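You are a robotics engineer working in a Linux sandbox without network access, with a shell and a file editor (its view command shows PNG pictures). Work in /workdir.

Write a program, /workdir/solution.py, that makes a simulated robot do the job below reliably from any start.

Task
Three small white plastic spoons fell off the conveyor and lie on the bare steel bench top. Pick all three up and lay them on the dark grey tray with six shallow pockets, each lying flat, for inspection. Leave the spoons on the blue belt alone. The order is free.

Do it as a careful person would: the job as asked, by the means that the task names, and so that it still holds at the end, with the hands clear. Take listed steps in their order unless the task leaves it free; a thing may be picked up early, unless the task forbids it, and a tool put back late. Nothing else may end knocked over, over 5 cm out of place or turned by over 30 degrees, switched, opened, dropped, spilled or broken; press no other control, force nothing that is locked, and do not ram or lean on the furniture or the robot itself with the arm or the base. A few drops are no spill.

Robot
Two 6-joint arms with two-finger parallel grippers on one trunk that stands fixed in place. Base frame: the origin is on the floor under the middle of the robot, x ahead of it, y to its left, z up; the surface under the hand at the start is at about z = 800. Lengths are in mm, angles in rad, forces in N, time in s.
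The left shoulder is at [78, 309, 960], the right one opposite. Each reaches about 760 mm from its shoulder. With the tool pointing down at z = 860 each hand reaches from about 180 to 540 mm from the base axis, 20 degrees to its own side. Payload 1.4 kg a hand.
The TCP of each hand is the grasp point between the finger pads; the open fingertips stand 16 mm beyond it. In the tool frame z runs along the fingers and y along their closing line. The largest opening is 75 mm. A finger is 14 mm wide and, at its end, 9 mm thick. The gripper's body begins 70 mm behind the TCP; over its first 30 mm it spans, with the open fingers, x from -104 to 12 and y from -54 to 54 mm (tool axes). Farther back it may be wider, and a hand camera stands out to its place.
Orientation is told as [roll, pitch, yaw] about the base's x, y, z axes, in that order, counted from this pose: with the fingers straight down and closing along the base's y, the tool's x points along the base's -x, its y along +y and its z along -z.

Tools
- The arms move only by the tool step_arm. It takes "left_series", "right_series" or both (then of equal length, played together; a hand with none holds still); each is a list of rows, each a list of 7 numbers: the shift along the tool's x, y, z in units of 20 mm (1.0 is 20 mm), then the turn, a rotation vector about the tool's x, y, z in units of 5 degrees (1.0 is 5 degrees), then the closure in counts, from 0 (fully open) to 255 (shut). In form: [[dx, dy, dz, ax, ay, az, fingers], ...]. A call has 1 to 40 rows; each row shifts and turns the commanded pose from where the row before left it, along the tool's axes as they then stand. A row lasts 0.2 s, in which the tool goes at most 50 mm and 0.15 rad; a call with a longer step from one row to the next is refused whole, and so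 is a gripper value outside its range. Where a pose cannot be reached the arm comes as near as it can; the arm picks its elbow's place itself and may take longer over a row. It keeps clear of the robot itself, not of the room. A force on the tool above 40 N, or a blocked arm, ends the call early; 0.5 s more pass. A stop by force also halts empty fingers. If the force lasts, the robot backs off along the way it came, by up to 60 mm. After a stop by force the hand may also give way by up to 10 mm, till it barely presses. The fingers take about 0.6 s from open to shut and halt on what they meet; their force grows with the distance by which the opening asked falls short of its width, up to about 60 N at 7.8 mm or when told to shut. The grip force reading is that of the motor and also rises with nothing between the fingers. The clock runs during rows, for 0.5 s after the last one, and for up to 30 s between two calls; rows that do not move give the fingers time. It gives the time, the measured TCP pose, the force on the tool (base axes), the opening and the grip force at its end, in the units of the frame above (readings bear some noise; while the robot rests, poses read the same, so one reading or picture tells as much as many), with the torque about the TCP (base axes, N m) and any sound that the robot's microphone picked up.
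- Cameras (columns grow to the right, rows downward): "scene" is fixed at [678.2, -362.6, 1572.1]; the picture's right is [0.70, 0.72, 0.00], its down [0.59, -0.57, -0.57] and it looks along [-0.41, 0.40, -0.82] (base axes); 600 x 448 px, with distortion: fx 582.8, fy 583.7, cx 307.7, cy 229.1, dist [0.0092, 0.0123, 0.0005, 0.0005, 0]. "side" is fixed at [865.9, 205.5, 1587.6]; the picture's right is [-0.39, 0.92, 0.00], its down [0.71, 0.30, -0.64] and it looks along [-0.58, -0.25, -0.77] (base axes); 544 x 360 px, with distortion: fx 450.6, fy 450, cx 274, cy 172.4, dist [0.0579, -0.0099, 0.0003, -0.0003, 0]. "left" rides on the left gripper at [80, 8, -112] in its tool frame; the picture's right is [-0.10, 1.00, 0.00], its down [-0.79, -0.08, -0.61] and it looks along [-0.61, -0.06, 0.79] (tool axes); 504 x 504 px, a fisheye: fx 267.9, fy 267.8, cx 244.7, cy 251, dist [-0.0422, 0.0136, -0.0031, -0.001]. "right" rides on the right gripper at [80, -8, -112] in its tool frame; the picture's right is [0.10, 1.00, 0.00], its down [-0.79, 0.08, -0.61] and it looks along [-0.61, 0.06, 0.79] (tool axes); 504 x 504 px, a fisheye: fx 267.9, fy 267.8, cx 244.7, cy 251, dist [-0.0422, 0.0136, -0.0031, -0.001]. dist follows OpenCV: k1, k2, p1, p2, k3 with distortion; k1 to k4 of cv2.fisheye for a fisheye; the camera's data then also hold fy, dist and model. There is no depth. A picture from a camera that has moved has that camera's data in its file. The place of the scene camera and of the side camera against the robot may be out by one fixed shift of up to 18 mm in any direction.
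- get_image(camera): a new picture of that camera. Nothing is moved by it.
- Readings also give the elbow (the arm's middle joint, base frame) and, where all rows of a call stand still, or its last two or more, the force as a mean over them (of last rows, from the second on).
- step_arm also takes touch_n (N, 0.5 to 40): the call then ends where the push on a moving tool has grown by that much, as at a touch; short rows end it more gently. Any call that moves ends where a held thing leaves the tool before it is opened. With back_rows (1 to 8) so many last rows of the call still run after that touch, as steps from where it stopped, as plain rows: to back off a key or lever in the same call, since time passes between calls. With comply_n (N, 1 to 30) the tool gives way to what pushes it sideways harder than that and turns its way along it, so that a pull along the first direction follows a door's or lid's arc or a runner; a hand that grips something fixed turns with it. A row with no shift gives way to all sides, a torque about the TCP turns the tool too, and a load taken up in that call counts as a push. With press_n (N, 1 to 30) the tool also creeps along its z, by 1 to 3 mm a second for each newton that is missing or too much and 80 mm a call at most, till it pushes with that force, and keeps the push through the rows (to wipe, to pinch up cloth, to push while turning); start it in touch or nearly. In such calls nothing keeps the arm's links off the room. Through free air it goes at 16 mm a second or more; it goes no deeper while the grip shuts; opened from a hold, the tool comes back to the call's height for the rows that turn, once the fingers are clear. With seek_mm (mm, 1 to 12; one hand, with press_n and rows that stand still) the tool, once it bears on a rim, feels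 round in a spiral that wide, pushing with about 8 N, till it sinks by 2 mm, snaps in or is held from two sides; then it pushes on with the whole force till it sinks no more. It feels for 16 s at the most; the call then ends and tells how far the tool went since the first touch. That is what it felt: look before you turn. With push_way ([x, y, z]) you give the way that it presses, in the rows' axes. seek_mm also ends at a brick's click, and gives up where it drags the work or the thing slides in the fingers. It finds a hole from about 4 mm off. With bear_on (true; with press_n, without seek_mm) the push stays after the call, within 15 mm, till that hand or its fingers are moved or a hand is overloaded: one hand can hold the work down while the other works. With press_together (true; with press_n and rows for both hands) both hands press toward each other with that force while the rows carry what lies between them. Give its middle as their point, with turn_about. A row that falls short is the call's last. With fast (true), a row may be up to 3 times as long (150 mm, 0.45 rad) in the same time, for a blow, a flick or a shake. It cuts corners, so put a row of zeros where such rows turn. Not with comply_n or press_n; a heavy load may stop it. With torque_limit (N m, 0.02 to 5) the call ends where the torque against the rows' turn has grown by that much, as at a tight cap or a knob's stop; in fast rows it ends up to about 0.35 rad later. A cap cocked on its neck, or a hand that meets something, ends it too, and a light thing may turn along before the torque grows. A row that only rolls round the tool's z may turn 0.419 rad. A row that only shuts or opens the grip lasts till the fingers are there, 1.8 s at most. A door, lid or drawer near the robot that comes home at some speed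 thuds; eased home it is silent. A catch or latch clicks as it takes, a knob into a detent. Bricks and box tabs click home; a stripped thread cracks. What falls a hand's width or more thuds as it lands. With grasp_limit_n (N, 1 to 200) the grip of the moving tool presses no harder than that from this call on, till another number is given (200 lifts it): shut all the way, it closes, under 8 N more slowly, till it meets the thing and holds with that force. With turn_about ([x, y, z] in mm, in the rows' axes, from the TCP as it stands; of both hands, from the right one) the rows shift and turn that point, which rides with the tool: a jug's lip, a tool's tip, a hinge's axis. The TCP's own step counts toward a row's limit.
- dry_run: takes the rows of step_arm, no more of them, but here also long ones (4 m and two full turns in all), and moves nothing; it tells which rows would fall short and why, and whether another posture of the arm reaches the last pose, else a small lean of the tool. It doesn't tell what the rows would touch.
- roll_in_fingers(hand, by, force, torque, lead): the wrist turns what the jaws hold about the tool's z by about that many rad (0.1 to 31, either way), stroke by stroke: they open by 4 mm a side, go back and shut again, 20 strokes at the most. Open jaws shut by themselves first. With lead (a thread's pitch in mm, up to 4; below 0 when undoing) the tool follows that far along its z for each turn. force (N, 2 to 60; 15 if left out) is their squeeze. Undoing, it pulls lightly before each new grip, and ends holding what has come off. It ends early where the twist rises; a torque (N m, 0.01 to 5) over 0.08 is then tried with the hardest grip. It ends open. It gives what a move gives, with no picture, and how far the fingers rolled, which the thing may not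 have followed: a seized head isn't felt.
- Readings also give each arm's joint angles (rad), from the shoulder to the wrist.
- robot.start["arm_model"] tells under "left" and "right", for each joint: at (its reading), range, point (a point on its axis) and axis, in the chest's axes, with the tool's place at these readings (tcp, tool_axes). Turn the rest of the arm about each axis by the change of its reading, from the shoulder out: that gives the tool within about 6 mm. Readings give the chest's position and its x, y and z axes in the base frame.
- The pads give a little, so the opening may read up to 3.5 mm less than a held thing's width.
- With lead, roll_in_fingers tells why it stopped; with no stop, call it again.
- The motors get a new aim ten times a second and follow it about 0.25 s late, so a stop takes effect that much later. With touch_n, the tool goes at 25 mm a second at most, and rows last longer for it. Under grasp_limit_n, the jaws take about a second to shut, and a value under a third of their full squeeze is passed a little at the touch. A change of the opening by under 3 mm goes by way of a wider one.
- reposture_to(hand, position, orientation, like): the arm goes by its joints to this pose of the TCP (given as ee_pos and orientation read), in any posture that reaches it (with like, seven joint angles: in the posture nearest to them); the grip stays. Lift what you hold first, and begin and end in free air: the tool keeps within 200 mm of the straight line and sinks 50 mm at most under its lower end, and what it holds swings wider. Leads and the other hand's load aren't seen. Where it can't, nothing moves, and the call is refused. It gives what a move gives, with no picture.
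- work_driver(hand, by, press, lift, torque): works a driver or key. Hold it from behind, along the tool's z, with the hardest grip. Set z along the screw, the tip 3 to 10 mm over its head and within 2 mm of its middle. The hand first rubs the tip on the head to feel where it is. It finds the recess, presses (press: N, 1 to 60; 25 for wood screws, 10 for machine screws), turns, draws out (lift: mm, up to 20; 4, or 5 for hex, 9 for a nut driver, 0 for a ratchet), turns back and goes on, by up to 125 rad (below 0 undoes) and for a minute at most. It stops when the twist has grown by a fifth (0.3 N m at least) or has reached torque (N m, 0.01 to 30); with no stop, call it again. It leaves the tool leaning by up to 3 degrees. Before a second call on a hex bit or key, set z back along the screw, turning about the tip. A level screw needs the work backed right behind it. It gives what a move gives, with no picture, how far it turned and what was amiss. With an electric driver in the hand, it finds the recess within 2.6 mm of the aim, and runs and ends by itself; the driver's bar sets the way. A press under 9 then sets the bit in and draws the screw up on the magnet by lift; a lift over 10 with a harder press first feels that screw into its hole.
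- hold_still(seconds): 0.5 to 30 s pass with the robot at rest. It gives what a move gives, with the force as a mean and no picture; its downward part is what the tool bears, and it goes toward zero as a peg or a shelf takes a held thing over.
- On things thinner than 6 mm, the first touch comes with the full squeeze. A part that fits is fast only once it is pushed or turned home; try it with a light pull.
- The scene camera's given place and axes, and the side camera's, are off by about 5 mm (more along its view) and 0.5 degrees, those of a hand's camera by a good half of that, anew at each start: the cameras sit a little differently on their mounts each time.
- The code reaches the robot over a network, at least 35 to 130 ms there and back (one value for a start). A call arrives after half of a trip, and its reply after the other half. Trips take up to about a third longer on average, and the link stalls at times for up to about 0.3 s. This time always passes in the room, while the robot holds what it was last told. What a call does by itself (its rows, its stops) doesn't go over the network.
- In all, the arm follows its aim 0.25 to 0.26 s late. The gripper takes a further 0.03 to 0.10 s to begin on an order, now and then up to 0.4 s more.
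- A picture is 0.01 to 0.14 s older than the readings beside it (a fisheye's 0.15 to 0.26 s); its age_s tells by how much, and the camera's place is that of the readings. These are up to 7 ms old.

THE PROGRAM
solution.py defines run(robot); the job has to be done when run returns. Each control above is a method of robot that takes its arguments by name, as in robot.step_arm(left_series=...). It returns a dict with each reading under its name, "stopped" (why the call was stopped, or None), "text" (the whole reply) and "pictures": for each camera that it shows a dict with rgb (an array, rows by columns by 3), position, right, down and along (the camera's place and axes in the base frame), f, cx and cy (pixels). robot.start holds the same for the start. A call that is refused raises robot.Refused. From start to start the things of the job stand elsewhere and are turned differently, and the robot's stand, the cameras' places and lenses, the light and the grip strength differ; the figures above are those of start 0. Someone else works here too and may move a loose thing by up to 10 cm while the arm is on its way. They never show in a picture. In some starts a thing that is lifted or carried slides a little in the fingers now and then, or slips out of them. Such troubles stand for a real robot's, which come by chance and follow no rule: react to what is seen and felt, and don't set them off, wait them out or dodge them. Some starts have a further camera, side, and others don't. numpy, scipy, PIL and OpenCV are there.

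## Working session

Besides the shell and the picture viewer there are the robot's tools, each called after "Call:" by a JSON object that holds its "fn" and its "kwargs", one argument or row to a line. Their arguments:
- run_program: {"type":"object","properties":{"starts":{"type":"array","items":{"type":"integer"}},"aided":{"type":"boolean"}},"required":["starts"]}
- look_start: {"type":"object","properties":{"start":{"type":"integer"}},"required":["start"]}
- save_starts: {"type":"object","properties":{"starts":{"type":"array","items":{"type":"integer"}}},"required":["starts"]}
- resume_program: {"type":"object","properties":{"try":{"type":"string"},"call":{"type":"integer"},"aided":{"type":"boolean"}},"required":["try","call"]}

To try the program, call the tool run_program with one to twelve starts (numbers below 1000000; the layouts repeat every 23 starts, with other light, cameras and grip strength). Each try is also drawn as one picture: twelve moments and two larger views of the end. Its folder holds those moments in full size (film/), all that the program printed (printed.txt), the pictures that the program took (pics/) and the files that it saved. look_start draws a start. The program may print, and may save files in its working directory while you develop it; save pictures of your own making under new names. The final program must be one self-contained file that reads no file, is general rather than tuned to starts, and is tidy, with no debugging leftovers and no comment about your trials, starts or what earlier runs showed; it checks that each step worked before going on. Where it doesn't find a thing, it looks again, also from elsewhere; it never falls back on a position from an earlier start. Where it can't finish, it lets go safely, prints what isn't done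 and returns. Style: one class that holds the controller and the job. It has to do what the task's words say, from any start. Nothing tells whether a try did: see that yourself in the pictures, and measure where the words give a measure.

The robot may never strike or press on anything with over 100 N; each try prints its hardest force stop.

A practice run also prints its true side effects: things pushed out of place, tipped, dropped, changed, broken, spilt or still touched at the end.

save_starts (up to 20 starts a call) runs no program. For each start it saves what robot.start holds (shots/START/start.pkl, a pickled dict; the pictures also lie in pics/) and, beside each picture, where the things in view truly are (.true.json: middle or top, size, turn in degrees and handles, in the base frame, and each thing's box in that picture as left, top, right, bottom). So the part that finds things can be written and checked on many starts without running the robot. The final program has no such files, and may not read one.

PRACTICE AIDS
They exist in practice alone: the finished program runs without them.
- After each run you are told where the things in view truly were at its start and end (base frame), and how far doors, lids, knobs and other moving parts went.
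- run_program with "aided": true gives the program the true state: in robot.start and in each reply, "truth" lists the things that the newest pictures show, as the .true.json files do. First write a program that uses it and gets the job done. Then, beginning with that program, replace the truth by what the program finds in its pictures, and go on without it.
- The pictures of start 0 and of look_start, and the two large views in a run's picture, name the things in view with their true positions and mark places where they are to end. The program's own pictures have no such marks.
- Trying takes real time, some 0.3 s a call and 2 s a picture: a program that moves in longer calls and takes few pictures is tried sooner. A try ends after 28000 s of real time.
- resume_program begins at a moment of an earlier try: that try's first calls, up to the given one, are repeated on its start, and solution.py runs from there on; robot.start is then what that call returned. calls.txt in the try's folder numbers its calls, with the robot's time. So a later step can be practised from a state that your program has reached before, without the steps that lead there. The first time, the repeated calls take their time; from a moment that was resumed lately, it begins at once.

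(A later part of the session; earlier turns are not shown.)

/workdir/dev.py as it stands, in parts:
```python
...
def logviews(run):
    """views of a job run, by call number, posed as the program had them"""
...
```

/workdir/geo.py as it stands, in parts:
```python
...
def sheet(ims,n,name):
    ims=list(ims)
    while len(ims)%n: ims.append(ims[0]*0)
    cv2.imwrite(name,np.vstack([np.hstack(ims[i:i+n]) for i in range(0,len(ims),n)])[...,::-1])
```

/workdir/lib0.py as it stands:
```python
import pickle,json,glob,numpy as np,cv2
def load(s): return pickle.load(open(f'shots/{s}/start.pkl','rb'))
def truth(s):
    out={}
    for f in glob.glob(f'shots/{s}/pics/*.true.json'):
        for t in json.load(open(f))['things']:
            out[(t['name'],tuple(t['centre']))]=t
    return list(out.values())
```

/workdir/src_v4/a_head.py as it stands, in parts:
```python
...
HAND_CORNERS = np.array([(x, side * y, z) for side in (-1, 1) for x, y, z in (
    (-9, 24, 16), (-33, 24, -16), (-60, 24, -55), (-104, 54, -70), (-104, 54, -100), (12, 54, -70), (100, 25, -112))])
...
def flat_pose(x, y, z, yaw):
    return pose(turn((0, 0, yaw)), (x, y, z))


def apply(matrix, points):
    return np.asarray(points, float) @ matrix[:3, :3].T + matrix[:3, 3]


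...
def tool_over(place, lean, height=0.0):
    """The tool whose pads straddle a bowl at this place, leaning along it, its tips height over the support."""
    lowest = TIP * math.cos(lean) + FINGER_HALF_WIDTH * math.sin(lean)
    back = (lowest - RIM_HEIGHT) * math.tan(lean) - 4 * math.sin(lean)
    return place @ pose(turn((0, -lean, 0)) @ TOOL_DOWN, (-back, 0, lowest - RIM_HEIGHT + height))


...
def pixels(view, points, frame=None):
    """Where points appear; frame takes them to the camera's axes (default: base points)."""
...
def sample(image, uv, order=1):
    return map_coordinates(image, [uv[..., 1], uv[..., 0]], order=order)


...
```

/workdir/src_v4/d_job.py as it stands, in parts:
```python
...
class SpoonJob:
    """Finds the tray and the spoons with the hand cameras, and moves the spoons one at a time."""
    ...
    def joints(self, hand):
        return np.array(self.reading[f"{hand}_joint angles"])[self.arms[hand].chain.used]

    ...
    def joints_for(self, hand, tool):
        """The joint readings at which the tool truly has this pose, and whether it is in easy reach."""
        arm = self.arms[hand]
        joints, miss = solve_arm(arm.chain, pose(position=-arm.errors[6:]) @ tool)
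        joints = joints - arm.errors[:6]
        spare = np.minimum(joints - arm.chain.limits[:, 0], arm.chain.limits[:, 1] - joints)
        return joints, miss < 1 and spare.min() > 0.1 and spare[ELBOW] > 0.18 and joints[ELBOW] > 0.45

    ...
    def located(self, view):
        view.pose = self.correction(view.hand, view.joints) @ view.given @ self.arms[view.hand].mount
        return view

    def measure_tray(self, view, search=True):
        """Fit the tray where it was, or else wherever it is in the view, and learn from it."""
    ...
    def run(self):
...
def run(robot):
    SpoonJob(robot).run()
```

View /workdir/v/a.png

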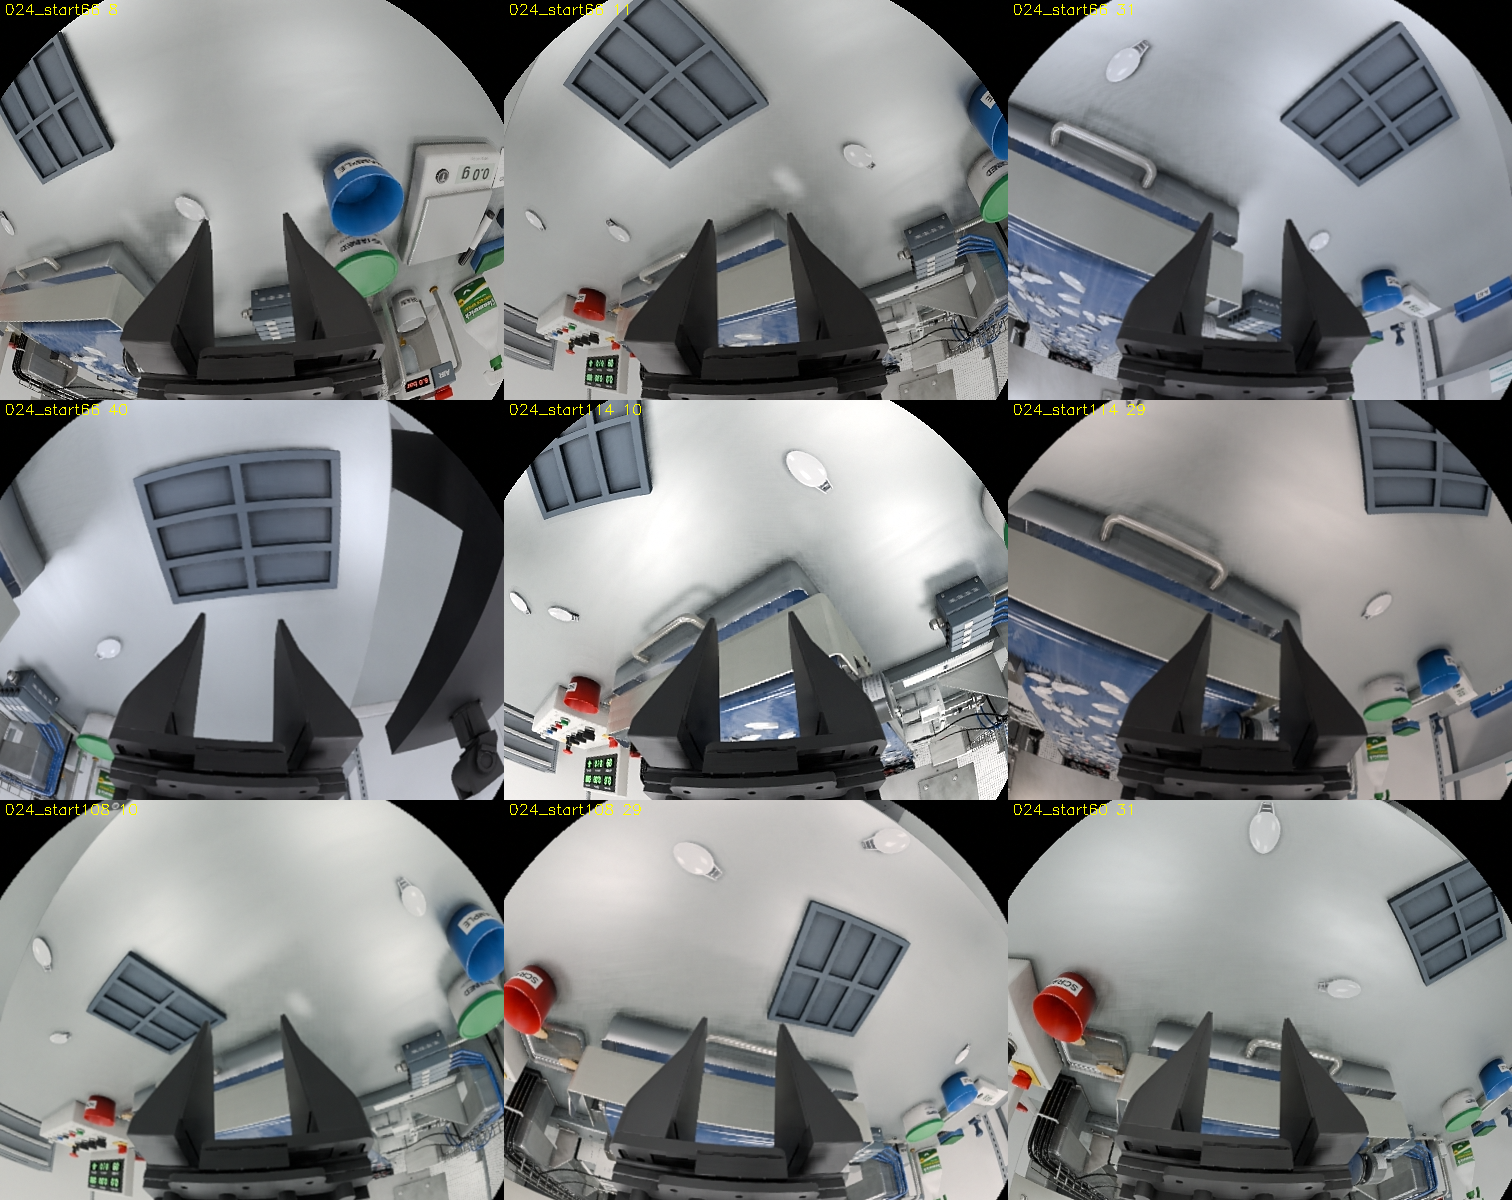

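```bash
cd /workdir && cat > t50.py <<'E'
exec(open('dev.py').read()); exec(open('src/d_job.py').read())
def world(n):
    T=truth(n%23)
    c=[x for x in T if x['name']=='catch tray']
    if c: cx,cy=c[0]['centre'][:2]
    else:
        s=[x for x in T if x['name']=='scrap cup']; cx,cy=(s[0]['centre'][0]+79,s[0]['centre'][1]+314) if s else (704,-171)
    tr=[x for x in T if x['name']=='sample tray'][0]
    return cx-55,cy,np.array(tr['centre'][:2])
def survey(run):
    """replay the first survey; views located with the final calibration; offset of the program's frame"""
    L=pickle.load(open(run+'/log.pkl','rb')); V=logviews(run)
    import re
    n=int(re.search(r'\[\d+-(\d+) .*\] survey',open(run+'/trace.txt').read())[1])
    j=SpoonJob(SimpleNamespace(start=L[0][1])); out=[]
    mounts={o['n']:o['mount'] for t,o in L if t=='view'}
    for k,v in V.items():
        if k>n: break
        j.reading=v.read; v.joints=j.joints(v.hand); j.arms[v.hand].mount=mounts[k]; j.located(v); j.measure_tray(v); out.append(v)
    for v in out: j.located(v)
    wall,cy,tr=world(int(run.split('start')[1]))
    return dict(run=run,views=[SimpleNamespace(**{k:getattr(v,k) for k in 'rgb grey pose focal centre dist fisheye clear hand n'.split()}) for v in out],wall=wall,cy=cy,off=j.tray[:2,3]-tr)
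if __name__=='__main__':
    from multiprocessing import Pool
    R=sorted(glob.glob('runs/02[24]_*')+glob.glob('runs/014_*')+glob.glob('runs/015_*'))
    with Pool(6) as p: S=p.map(survey,R)
    pickle.dump(S,open('surveys.pkl','wb'))
    for s in S: print(s['run'],s['wall'],s['cy'],s['off'].round(0),len(s['views']))
E
nproc; time python t50.py
cat > t51.py <<'E'
exec(open('dev.py').read())
S=pickle.load(open('surveys.pkl','rb')); ims=[]
for s in S[-12:-4]:
    for k in (2,7,8):
        v=s['views'][k]
        y,z=np.meshgrid(np.arange(250,-250,-1.),np.arange(980,790,-1.))
        P=np.stack([0*y+s['wall']+s['off'][0],y+s['cy']+s['off'][1],z],-1)
        uv=pixels(v,P).astype(np.float32); im=cv2.remap(v.rgb,uv,None,cv2.INTER_LINEAR)
        for zz in (800,850,900,950): im[980-zz,::6]=(255,255,0)
        for yy in (-200,0,200): im[::6,250-yy]=(255,255,0)
        cv2.putText(im,f"{s['run'][5:]} {v.n} {s['wall']}",(4,14),0,.5,(255,255,0)); ims.append(im)
sheet(ims,3,'v/a.png')
E
python t51.py
```

```text
2
runs/014_start25 549.0 -121.0 [18.  2.] 12
runs/014_start38 599.0 -121.0 [-9.  1.] 12
runs/014_start41 599.0 -171.0 [-7.  3.] 12
runs/014_start43 599.0 -171.0 [-10.  -3.] 12
runs/014_start44 599.0 -171.0 [-4. -2.] 12
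runs/014_start45 549.0 -121.0 [-11.   5.] 12
runs/015_start33 599.0 -121.0 [10. -0.] 12
runs/015_start34 599.0 -121.0 [-9.  1.] 12
runs/015_start36 599.0 -71.0 [-16.   9.] 12
runs/015_start37 649.0 -121.0 [-6.  2.] 12
runs/015_start40 549.0 -171.0 [-7. -0.] 12
runs/015_start42 599.0 -71.0 [ 1. -4.] 12
runs/022_start46 649.0 -171.0 [14.  3.] 12
runs/022_start47 599.0 -171.0 [1. 2.] 12
runs/022_start48 549.0 -121.0 [18.  2.] 12
runs/022_start49 549.0 -171.0 [-10.   3.] 12
runs/022_start50 549.0 -171.0 [-2.  1.] 12
runs/022_start51 599.0 -71.0 [ 8. -7.] 12
runs/022_start52 599.0 -121.0 [ 1. -0.] 12
runs/022_start53 599.0 -171.0 [10.  6.] 12
runs/022_start54 549.0 -121.0 [-7.  3.] 12
runs/022_start55 649.0 -171.0 [-10.   1.] 12
runs/022_start56 599.0 -121.0 [11. -0.] 12
runs/022_start57 599.0 -121.0 [-10.  -0.] 12
runs/024_start108 649.0 -171.0 [-0. -1.] 12
runs/024_start114 549.0 -121.0 [-13.   5.] 12
runs/024_start58 599.0 -71.0 [0. 5.] 12
runs/024_start59 599.0 -71.0 [-15.   8.] 12
runs/024_start60 649.0 -121.0 [-8.  3.] 12
runs/024_start61 599.0 -121.0 [-7.  0.] 12
runs/024_start62 649.0 -171.0 [ 0. -2.] 12
runs/024_start63 549.0 -171.0 [-8. -2.] 12
runs/024_start64 599.0 -171.0 [-7.  5.] 12
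runs/024_start65 599.0 -71.0 [ 2. -3.] 12
runs/024_start66 599.0 -171.0 [-9. -2.] 12
runs/024_start67 599.0 -171.0 [-2. -1.] 12
real	1m24.564s
user	2m32.323s
sys	0m10.122s
```

View /workdir/v/a.png

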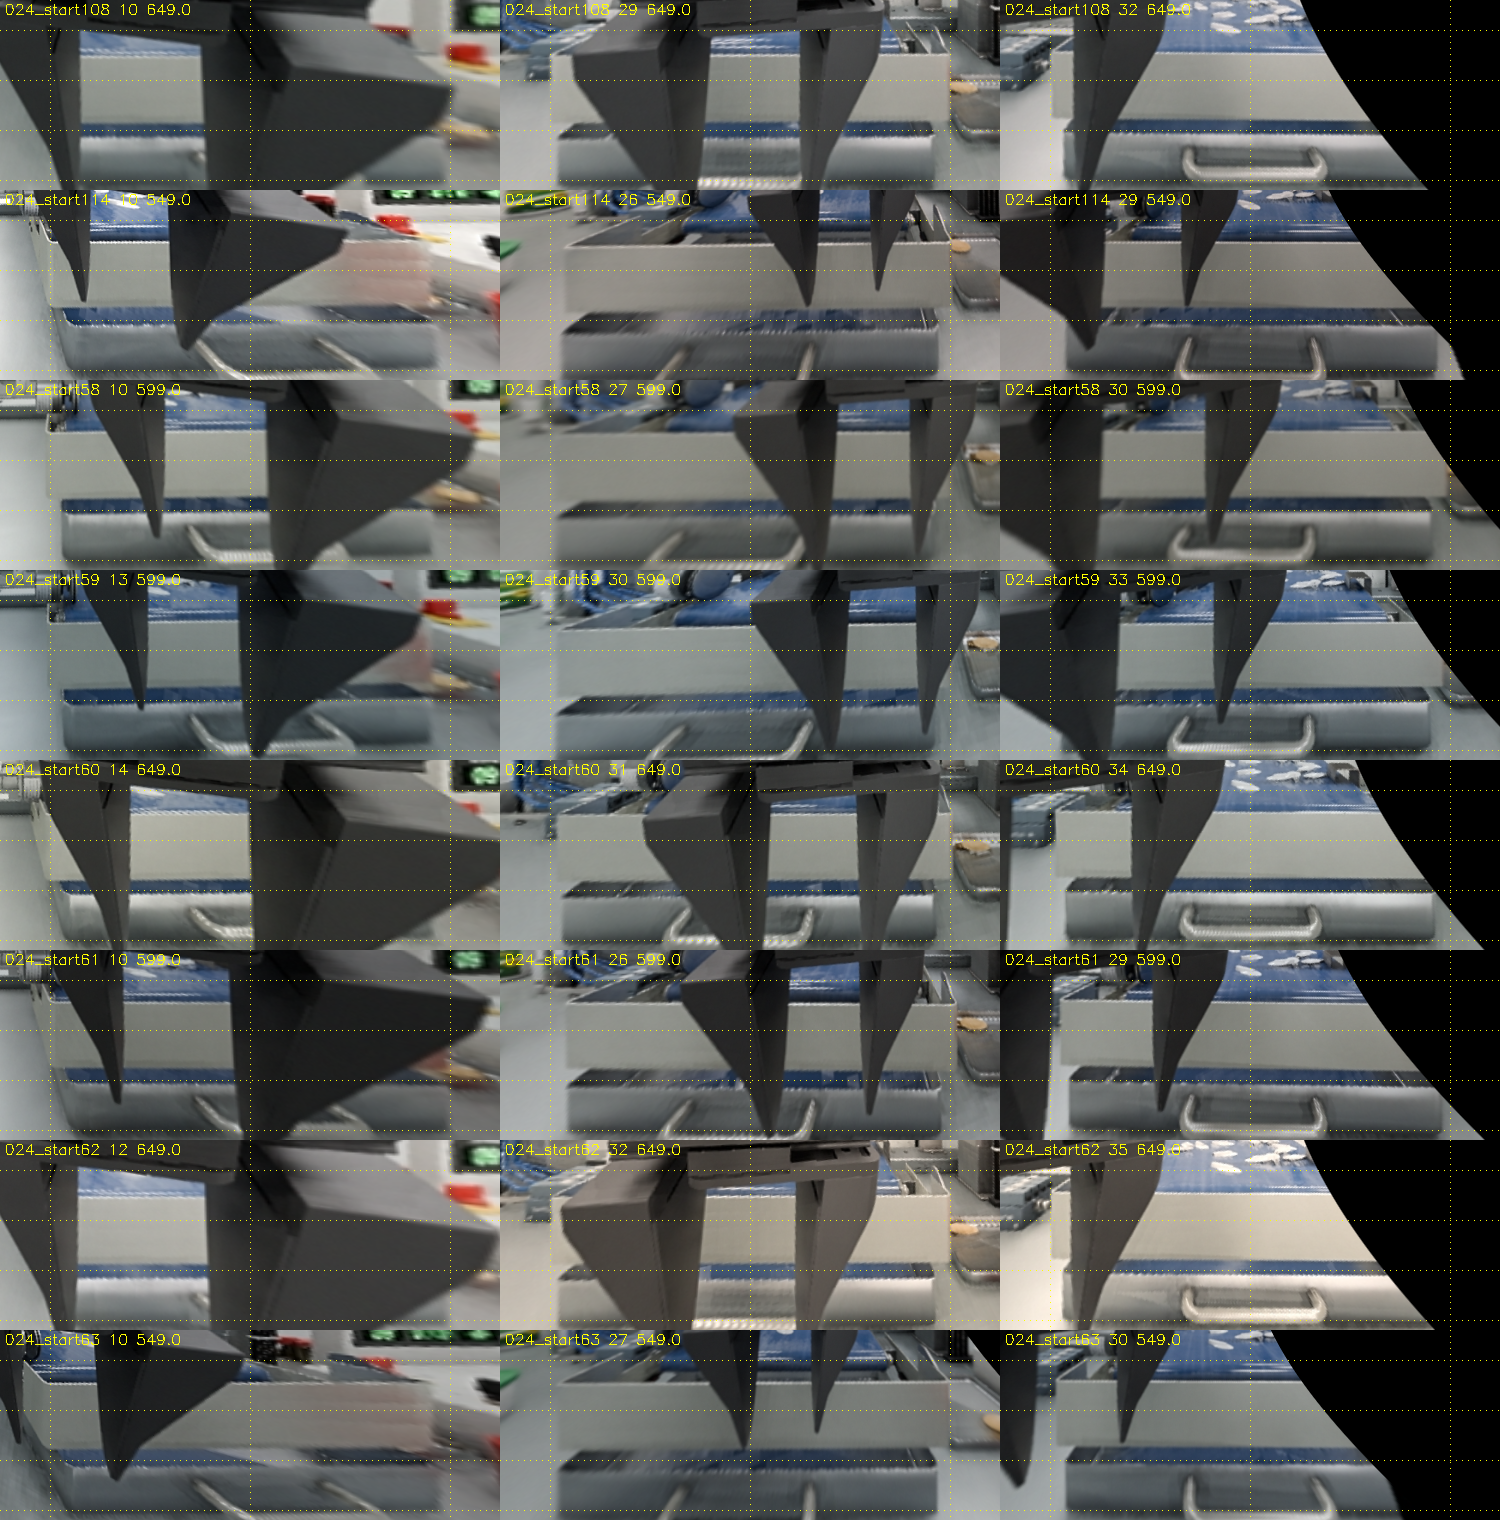

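```bash
cd /workdir && cat > t52.py <<'E'
exec(open('dev.py').read())
from scipy.ndimage import uniform_filter1d
GUARD_Z=(860.,927.); GUARD_WIDTH=400.; BELT_WIDTH=290
def find_guard(views):
    step=4.0
    xs,ys=np.arange(460,760,step),np.arange(-520,520,step)
    total=weight=0
    for view in views:
        red,_,blue=np.moveaxis(view.rgb.astype(np.float32),-1,0)
        tint=(blue-red)/(blue+red+30)
        for z,outward in zip(GUARD_Z,(-5,5)):
            uv=pixels(view,np.stack(np.meshgrid(xs,ys,(z+outward,z-outward)),-1))
            seen=sample(view.clear,uv,0).all(-1)
            total=total+seen*np.clip(sample(tint,uv)@(1,-1),-0.2,0.2); weight=weight+seen
    score=uniform_filter1d(total/(weight+1),round(BELT_WIDTH/step),axis=0)
    i,j=np.unravel_index(score.argmax(),score.shape)
    other=score[:,abs(xs-xs[j])>30].max()
    return xs[j],ys[i],score.max(),other
S=pickle.load(open('surveys.pkl','rb'))
for s in S:
    t=time.time(); x,y,a,b=find_guard(s['views'])
    print(s['run'][5:],s['wall'],s['cy'],'dx %.0f dy %.0f  %.3f %.3f'%(x-s['wall']-s['off'][0],y-s['cy']-s['off'][1],a,b),'%.1fs'%(time.time()-t))
E
python t52.py
```

```text
014_start25 549.0 -121.0 dx 1 dy -13  0.114 0.034 0.3s
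014_start38 599.0 -121.0 dx -2 dy 16  0.127 0.048 0.3s
014_start41 599.0 -171.0 dx 0 dy 40  0.131 0.061 0.3s
014_start43 599.0 -171.0 dx -5 dy 34  0.125 0.063 0.3s
014_start44 599.0 -171.0 dx 1 dy 37  0.133 0.055 0.3s
014_start45 549.0 -121.0 dx -2 dy 36  0.103 0.036 0.3s
015_start33 599.0 -121.0 dx -5 dy 37  0.121 0.045 0.3s
015_start34 599.0 -121.0 dx -2 dy 36  0.131 0.039 0.4s
015_start36 599.0 -71.0 dx 1 dy 30  0.116 0.066 0.3s
015_start37 649.0 -121.0 dx -3 dy 19  0.136 0.049 0.3s
015_start40 549.0 -171.0 dx -2 dy 43  0.106 0.047 0.4s
015_start42 599.0 -71.0 dx -4 dy 39  0.126 0.058 0.3s
022_start46 649.0 -171.0 dx -3 dy 44  0.113 0.081 0.3s
022_start47 599.0 -171.0 dx -0 dy 37  0.126 0.058 0.3s
022_start48 549.0 -121.0 dx 1 dy -9  0.116 0.039 0.3s
022_start49 549.0 -171.0 dx 1 dy 36  0.105 0.040 0.3s
022_start50 549.0 -171.0 dx 1 dy 38  0.105 0.046 0.3s
022_start51 599.0 -71.0 dx -3 dy 38  0.117 0.056 0.3s
022_start52 599.0 -121.0 dx -4 dy 21  0.123 0.050 0.3s
022_start53 599.0 -171.0 dx -1 dy 37  0.124 0.056 0.3s
022_start54 549.0 -121.0 dx -2 dy 34  0.105 0.040 0.4s
022_start55 649.0 -171.0 dx -3 dy 18  0.118 0.071 0.4s
022_start56 599.0 -121.0 dx -6 dy 29  0.097 0.039 0.5s
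022_start57 599.0 -121.0 dx -1 dy 37  0.124 0.038 0.4s
024_start108 649.0 -171.0 dx -5 dy 20  0.101 0.050 0.5s
024_start114 549.0 -121.0 dx 4 dy 12  0.111 0.035 0.4s
024_start58 599.0 -71.0 dx 1 dy 6  0.132 0.063 0.3s
024_start59 599.0 -71.0 dx 0 dy 35  0.133 0.051 0.3s
024_start60 649.0 -121.0 dx -1 dy 2  0.135 0.046 0.3s
024_start61 599.0 -121.0 dx 0 dy 29  0.132 0.052 0.3s
024_start62 649.0 -171.0 dx -5 dy 9  0.100 0.049 0.3s
024_start63 549.0 -171.0 dx -1 dy 45  0.112 0.055 0.3s
024_start64 599.0 -171.0 dx 0 dy 38  0.121 0.052 0.4s
024_start65 599.0 -71.0 dx -5 dy 26  0.131 0.055 0.4s
024_start66 599.0 -171.0 dx -2 dy 33  0.130 0.061 0.3s
024_start67 599.0 -171.0 dx -1 dy 12  0.133 0.050 0.4s
```

```bash
cd /workdir && cat > t52.py <<'E'
exec(open('dev.py').read())
from scipy.ndimage import uniform_filter1d
GUARD_Z=(860.,927.)
def find_guard(views,W=370,mix=.3):
    step=4.0
    xs,ys=np.arange(460,760,step),np.arange(-520,520,step)
    total=weight=0
    for view in views:
        red,_,blue=np.moveaxis(np.log(view.rgb.astype(np.float32)+15),-1,0)
        for z,outward,im in zip(GUARD_Z,(-5,5),(mix*blue-red,blue-red)):
            uv=pixels(view,np.stack(np.meshgrid(xs,ys,(z+outward,z-outward)),-1))
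            seen=sample(view.clear,uv,0).all(-1)
            total=total+seen*np.clip(sample(im,uv)@(1,-1),-0.3,0.3); weight=weight+seen
    score=uniform_filter1d(total/(weight+1),round(W/step),axis=0)
    i,j=np.unravel_index(score.argmax(),score.shape)
    other=score[:,abs(xs-xs[j])>30].max()
    return xs[j],ys[i],score.max(),other
S=pickle.load(open('surveys.pkl','rb'))
for W,mix in ((370,1),(370,.5),(370,0),(340,.3),(400,.3)):
    o=[]
    for s in S:
        x,y,a,b=find_guard(s['views'],W,mix); o.append((x-s['wall']-s['off'][0],y-s['cy']-s['off'][1],a,b,a-b))
    o=np.array(o); print(W,mix,'min',o.min(0).round(2),'mean',o.mean(0).round(2),'max',o.max(0).round(2))
E
python t52.py
```

```text
370 1 min [-6.39 -7.22  0.15  0.06  0.04] mean [-2.36  7.7   0.18  0.08  0.1 ] max [ 1.17 30.02  0.2   0.14  0.13]
370 0.5 min [-9.19 -7.22  0.19  0.05  0.1 ] mean [-2.03  2.26  0.22  0.08  0.13] max [ 3.81 18.02  0.23  0.13  0.16]
370 0 min [-9.19 -6.16  0.19  0.06  0.09] mean [-1.8   0.37  0.22  0.09  0.13] max [ 3.81 14.02  0.24  0.14  0.16]
340 0.3 min [ -9.19 -16.14   0.19   0.05   0.11] mean [-1.92  6.93  0.22  0.09  0.14] max [ 3.81 13.93  0.24  0.13  0.17]
400 0.3 min [ -9.19 -13.94   0.18   0.05   0.09] mean [-1.58 -0.52  0.21  0.08  0.12] max [ 3.81 30.02  0.23  0.12  0.16]
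```

```bash
cd /workdir && sed -i 's/(mix\*blue-red,blue-red)/(mix[0]*blue-red,mix[1]*blue-red)/; s/^for W,mix in .*/for W,mix in ((370,(0,0)),(370,(.5,.5)),(360,(.6,.6)),(360,(0,1))):/' t52.py && python t52.py
```

```text
370 (0, 0) min [-9.19 -6.66  0.21  0.06  0.08] mean [-2.14  0.26  0.23  0.1   0.13] max [ 1.17 14.02  0.25  0.14  0.19]
370 (0.5, 0.5) min [-9.19 -7.22  0.2   0.06  0.11] mean [-2.14  2.26  0.23  0.09  0.14] max [ 1.17 18.02  0.24  0.12  0.19]
360 (0.6, 0.6) min [-9.19 -3.22  0.2   0.06  0.1 ] mean [-2.03  4.37  0.22  0.09  0.14] max [ 1.29 14.02  0.24  0.13  0.18]
360 (0, 1) min [-9.19 -9.87  0.19  0.06  0.09] mean [-1.8   2.15  0.22  0.1   0.13] max [ 3.81 11.14  0.24  0.14  0.16]
```

```bash
cd /workdir && cat > t53.py <<'E'
exec(open('t40.py').read().split("if __name__")[0])
j=SpoonJob(SimpleNamespace(start=load(0)))
for lean in (0,14,20,30,35,40,45,50,55):
    l=math.radians(lean); ok=[r for r in range(300,760,5) if all(j.joints_for('left',tool_over(flat_pose(78+r,309,805.5,0),l,h))[1] for h in (0,55))]
    t=tool_over(flat_pose(0,0,5.5,0),l); B=apply(t,HAND_CORNERS)
    print(lean,'reach',min(ok),max(ok),'camera corner z %.0f'%B[6,2],'far x %.0f'%B[:,0].max())
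P=[]
for n in range(23):
    wall,cy,tray,sp=world(n)
    print(n,wall,cy,' '.join('(%.0f,%.0f r%.0f)'%(*p[:2,3],math.hypot(p[0,3]-78,309-abs(p[1,3]))) for p in sp),'tray',tray[:2,3])
E
python t53.py
```

```text
0 reach 300 440 camera corner z 128 far x 104
14 reach 300 505 camera corner z 102 far x 82
20 reach 300 535 camera corner z 88 far x 71
30 reach 300 580 camera corner z 64 far x 50
35 reach 300 605 camera corner z 52 far x 39
40 reach 300 625 camera corner z 38 far x 28
45 reach 300 645 camera corner z 25 far x 16
50 reach 300 670 camera corner z 11 far x 9
55 reach 315 690 camera corner z -3 far x 8
0 649.0 -171.0 (543,150 r491) (377,-264 r303) (397,-157 r353) tray [432. -23.]
1 599.0 -171.0 (304,37 r354) (398,-184 r343) (289,-182 r246) tray [457.  80.]
2 549.0 -121.0 (431,173 r378) (467,-162 r416) (345,-210 r285) tray [404.  67.]
3 549.0 -171.0 (274,56 r320) (332,-270 r257) (267,-317 r189) tray [331. -84.]
4 549.0 -171.0 (239,74 r285) (387,-174 r337) (348,-317 r270) tray [275. -75.]
5 599.0 -71.0 (465,235 r394) (297,9 r372) (432,-94 r414) tray [431.  44.]
6 599.0 -121.0 (377,164 r333) (493,-82 r473) (417,-157 r372) tray [305.  14.]
7 599.0 -171.0 (388,197 r330) (479,-241 r407) (281,-76 r309) tray [416. -67.]
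8 549.0 -121.0 (411,86 r401) (470,-62 r463) (339,-263 r265) tray [269.  64.]
9 649.0 -171.0 (395,233 r326) (457,-261 r382) (393,-319 r316) tray [377. -71.]
10 599.0 -121.0 (424,241 r352) (358,-73 r366) (343,-233 r276) tray [363.  57.]
11 599.0 -121.0 (415,225 r347) (326,-153 r293) (323,-262 r250) tray [398.   6.]
12 599.0 -71.0 (505,177 r447) (324,-101 r322) (373,-225 r307) tray [373.  40.]
13 599.0 -71.0 (316,286 r239) (343,-205 r284) (282,-124 r275) tray [342.  67.]
14 649.0 -121.0 (338,206 r279) (527,-97 r496) (392,-235 r323) tray [381.  -8.]
15 599.0 -121.0 (337,111 r326) (465,-194 r404) (332,-206 r274) tray [357. -36.]
16 649.0 -171.0 (532,225 r461) (429,-293 r351) (335,-133 r311) tray [ 503. -108.]
17 549.0 -171.0 (348,140 r319) (270,-301 r193) (286,-177 r247) tray [323. -30.]
18 599.0 -171.0 (401,225 r334) (502,-139 r456) (358,-241 r288) tray [387.  -1.]
19 599.0 -71.0 (425,179 r371) (345,-242 r275) (408,-48 r421) tray [405.  70.]
20 599.0 -171.0 (568,137 r520) (491,-191 r429) (360,-281 r283) tray [386.  27.]
21 599.0 -171.0 (359,168 r314) (492,-250 r418) (386,-270 r310) tray [348. -52.]
22 549.0 -121.0 (461,127 r424) (394,-226 r327) (321,-257 r248) tray [295.  11.]
```

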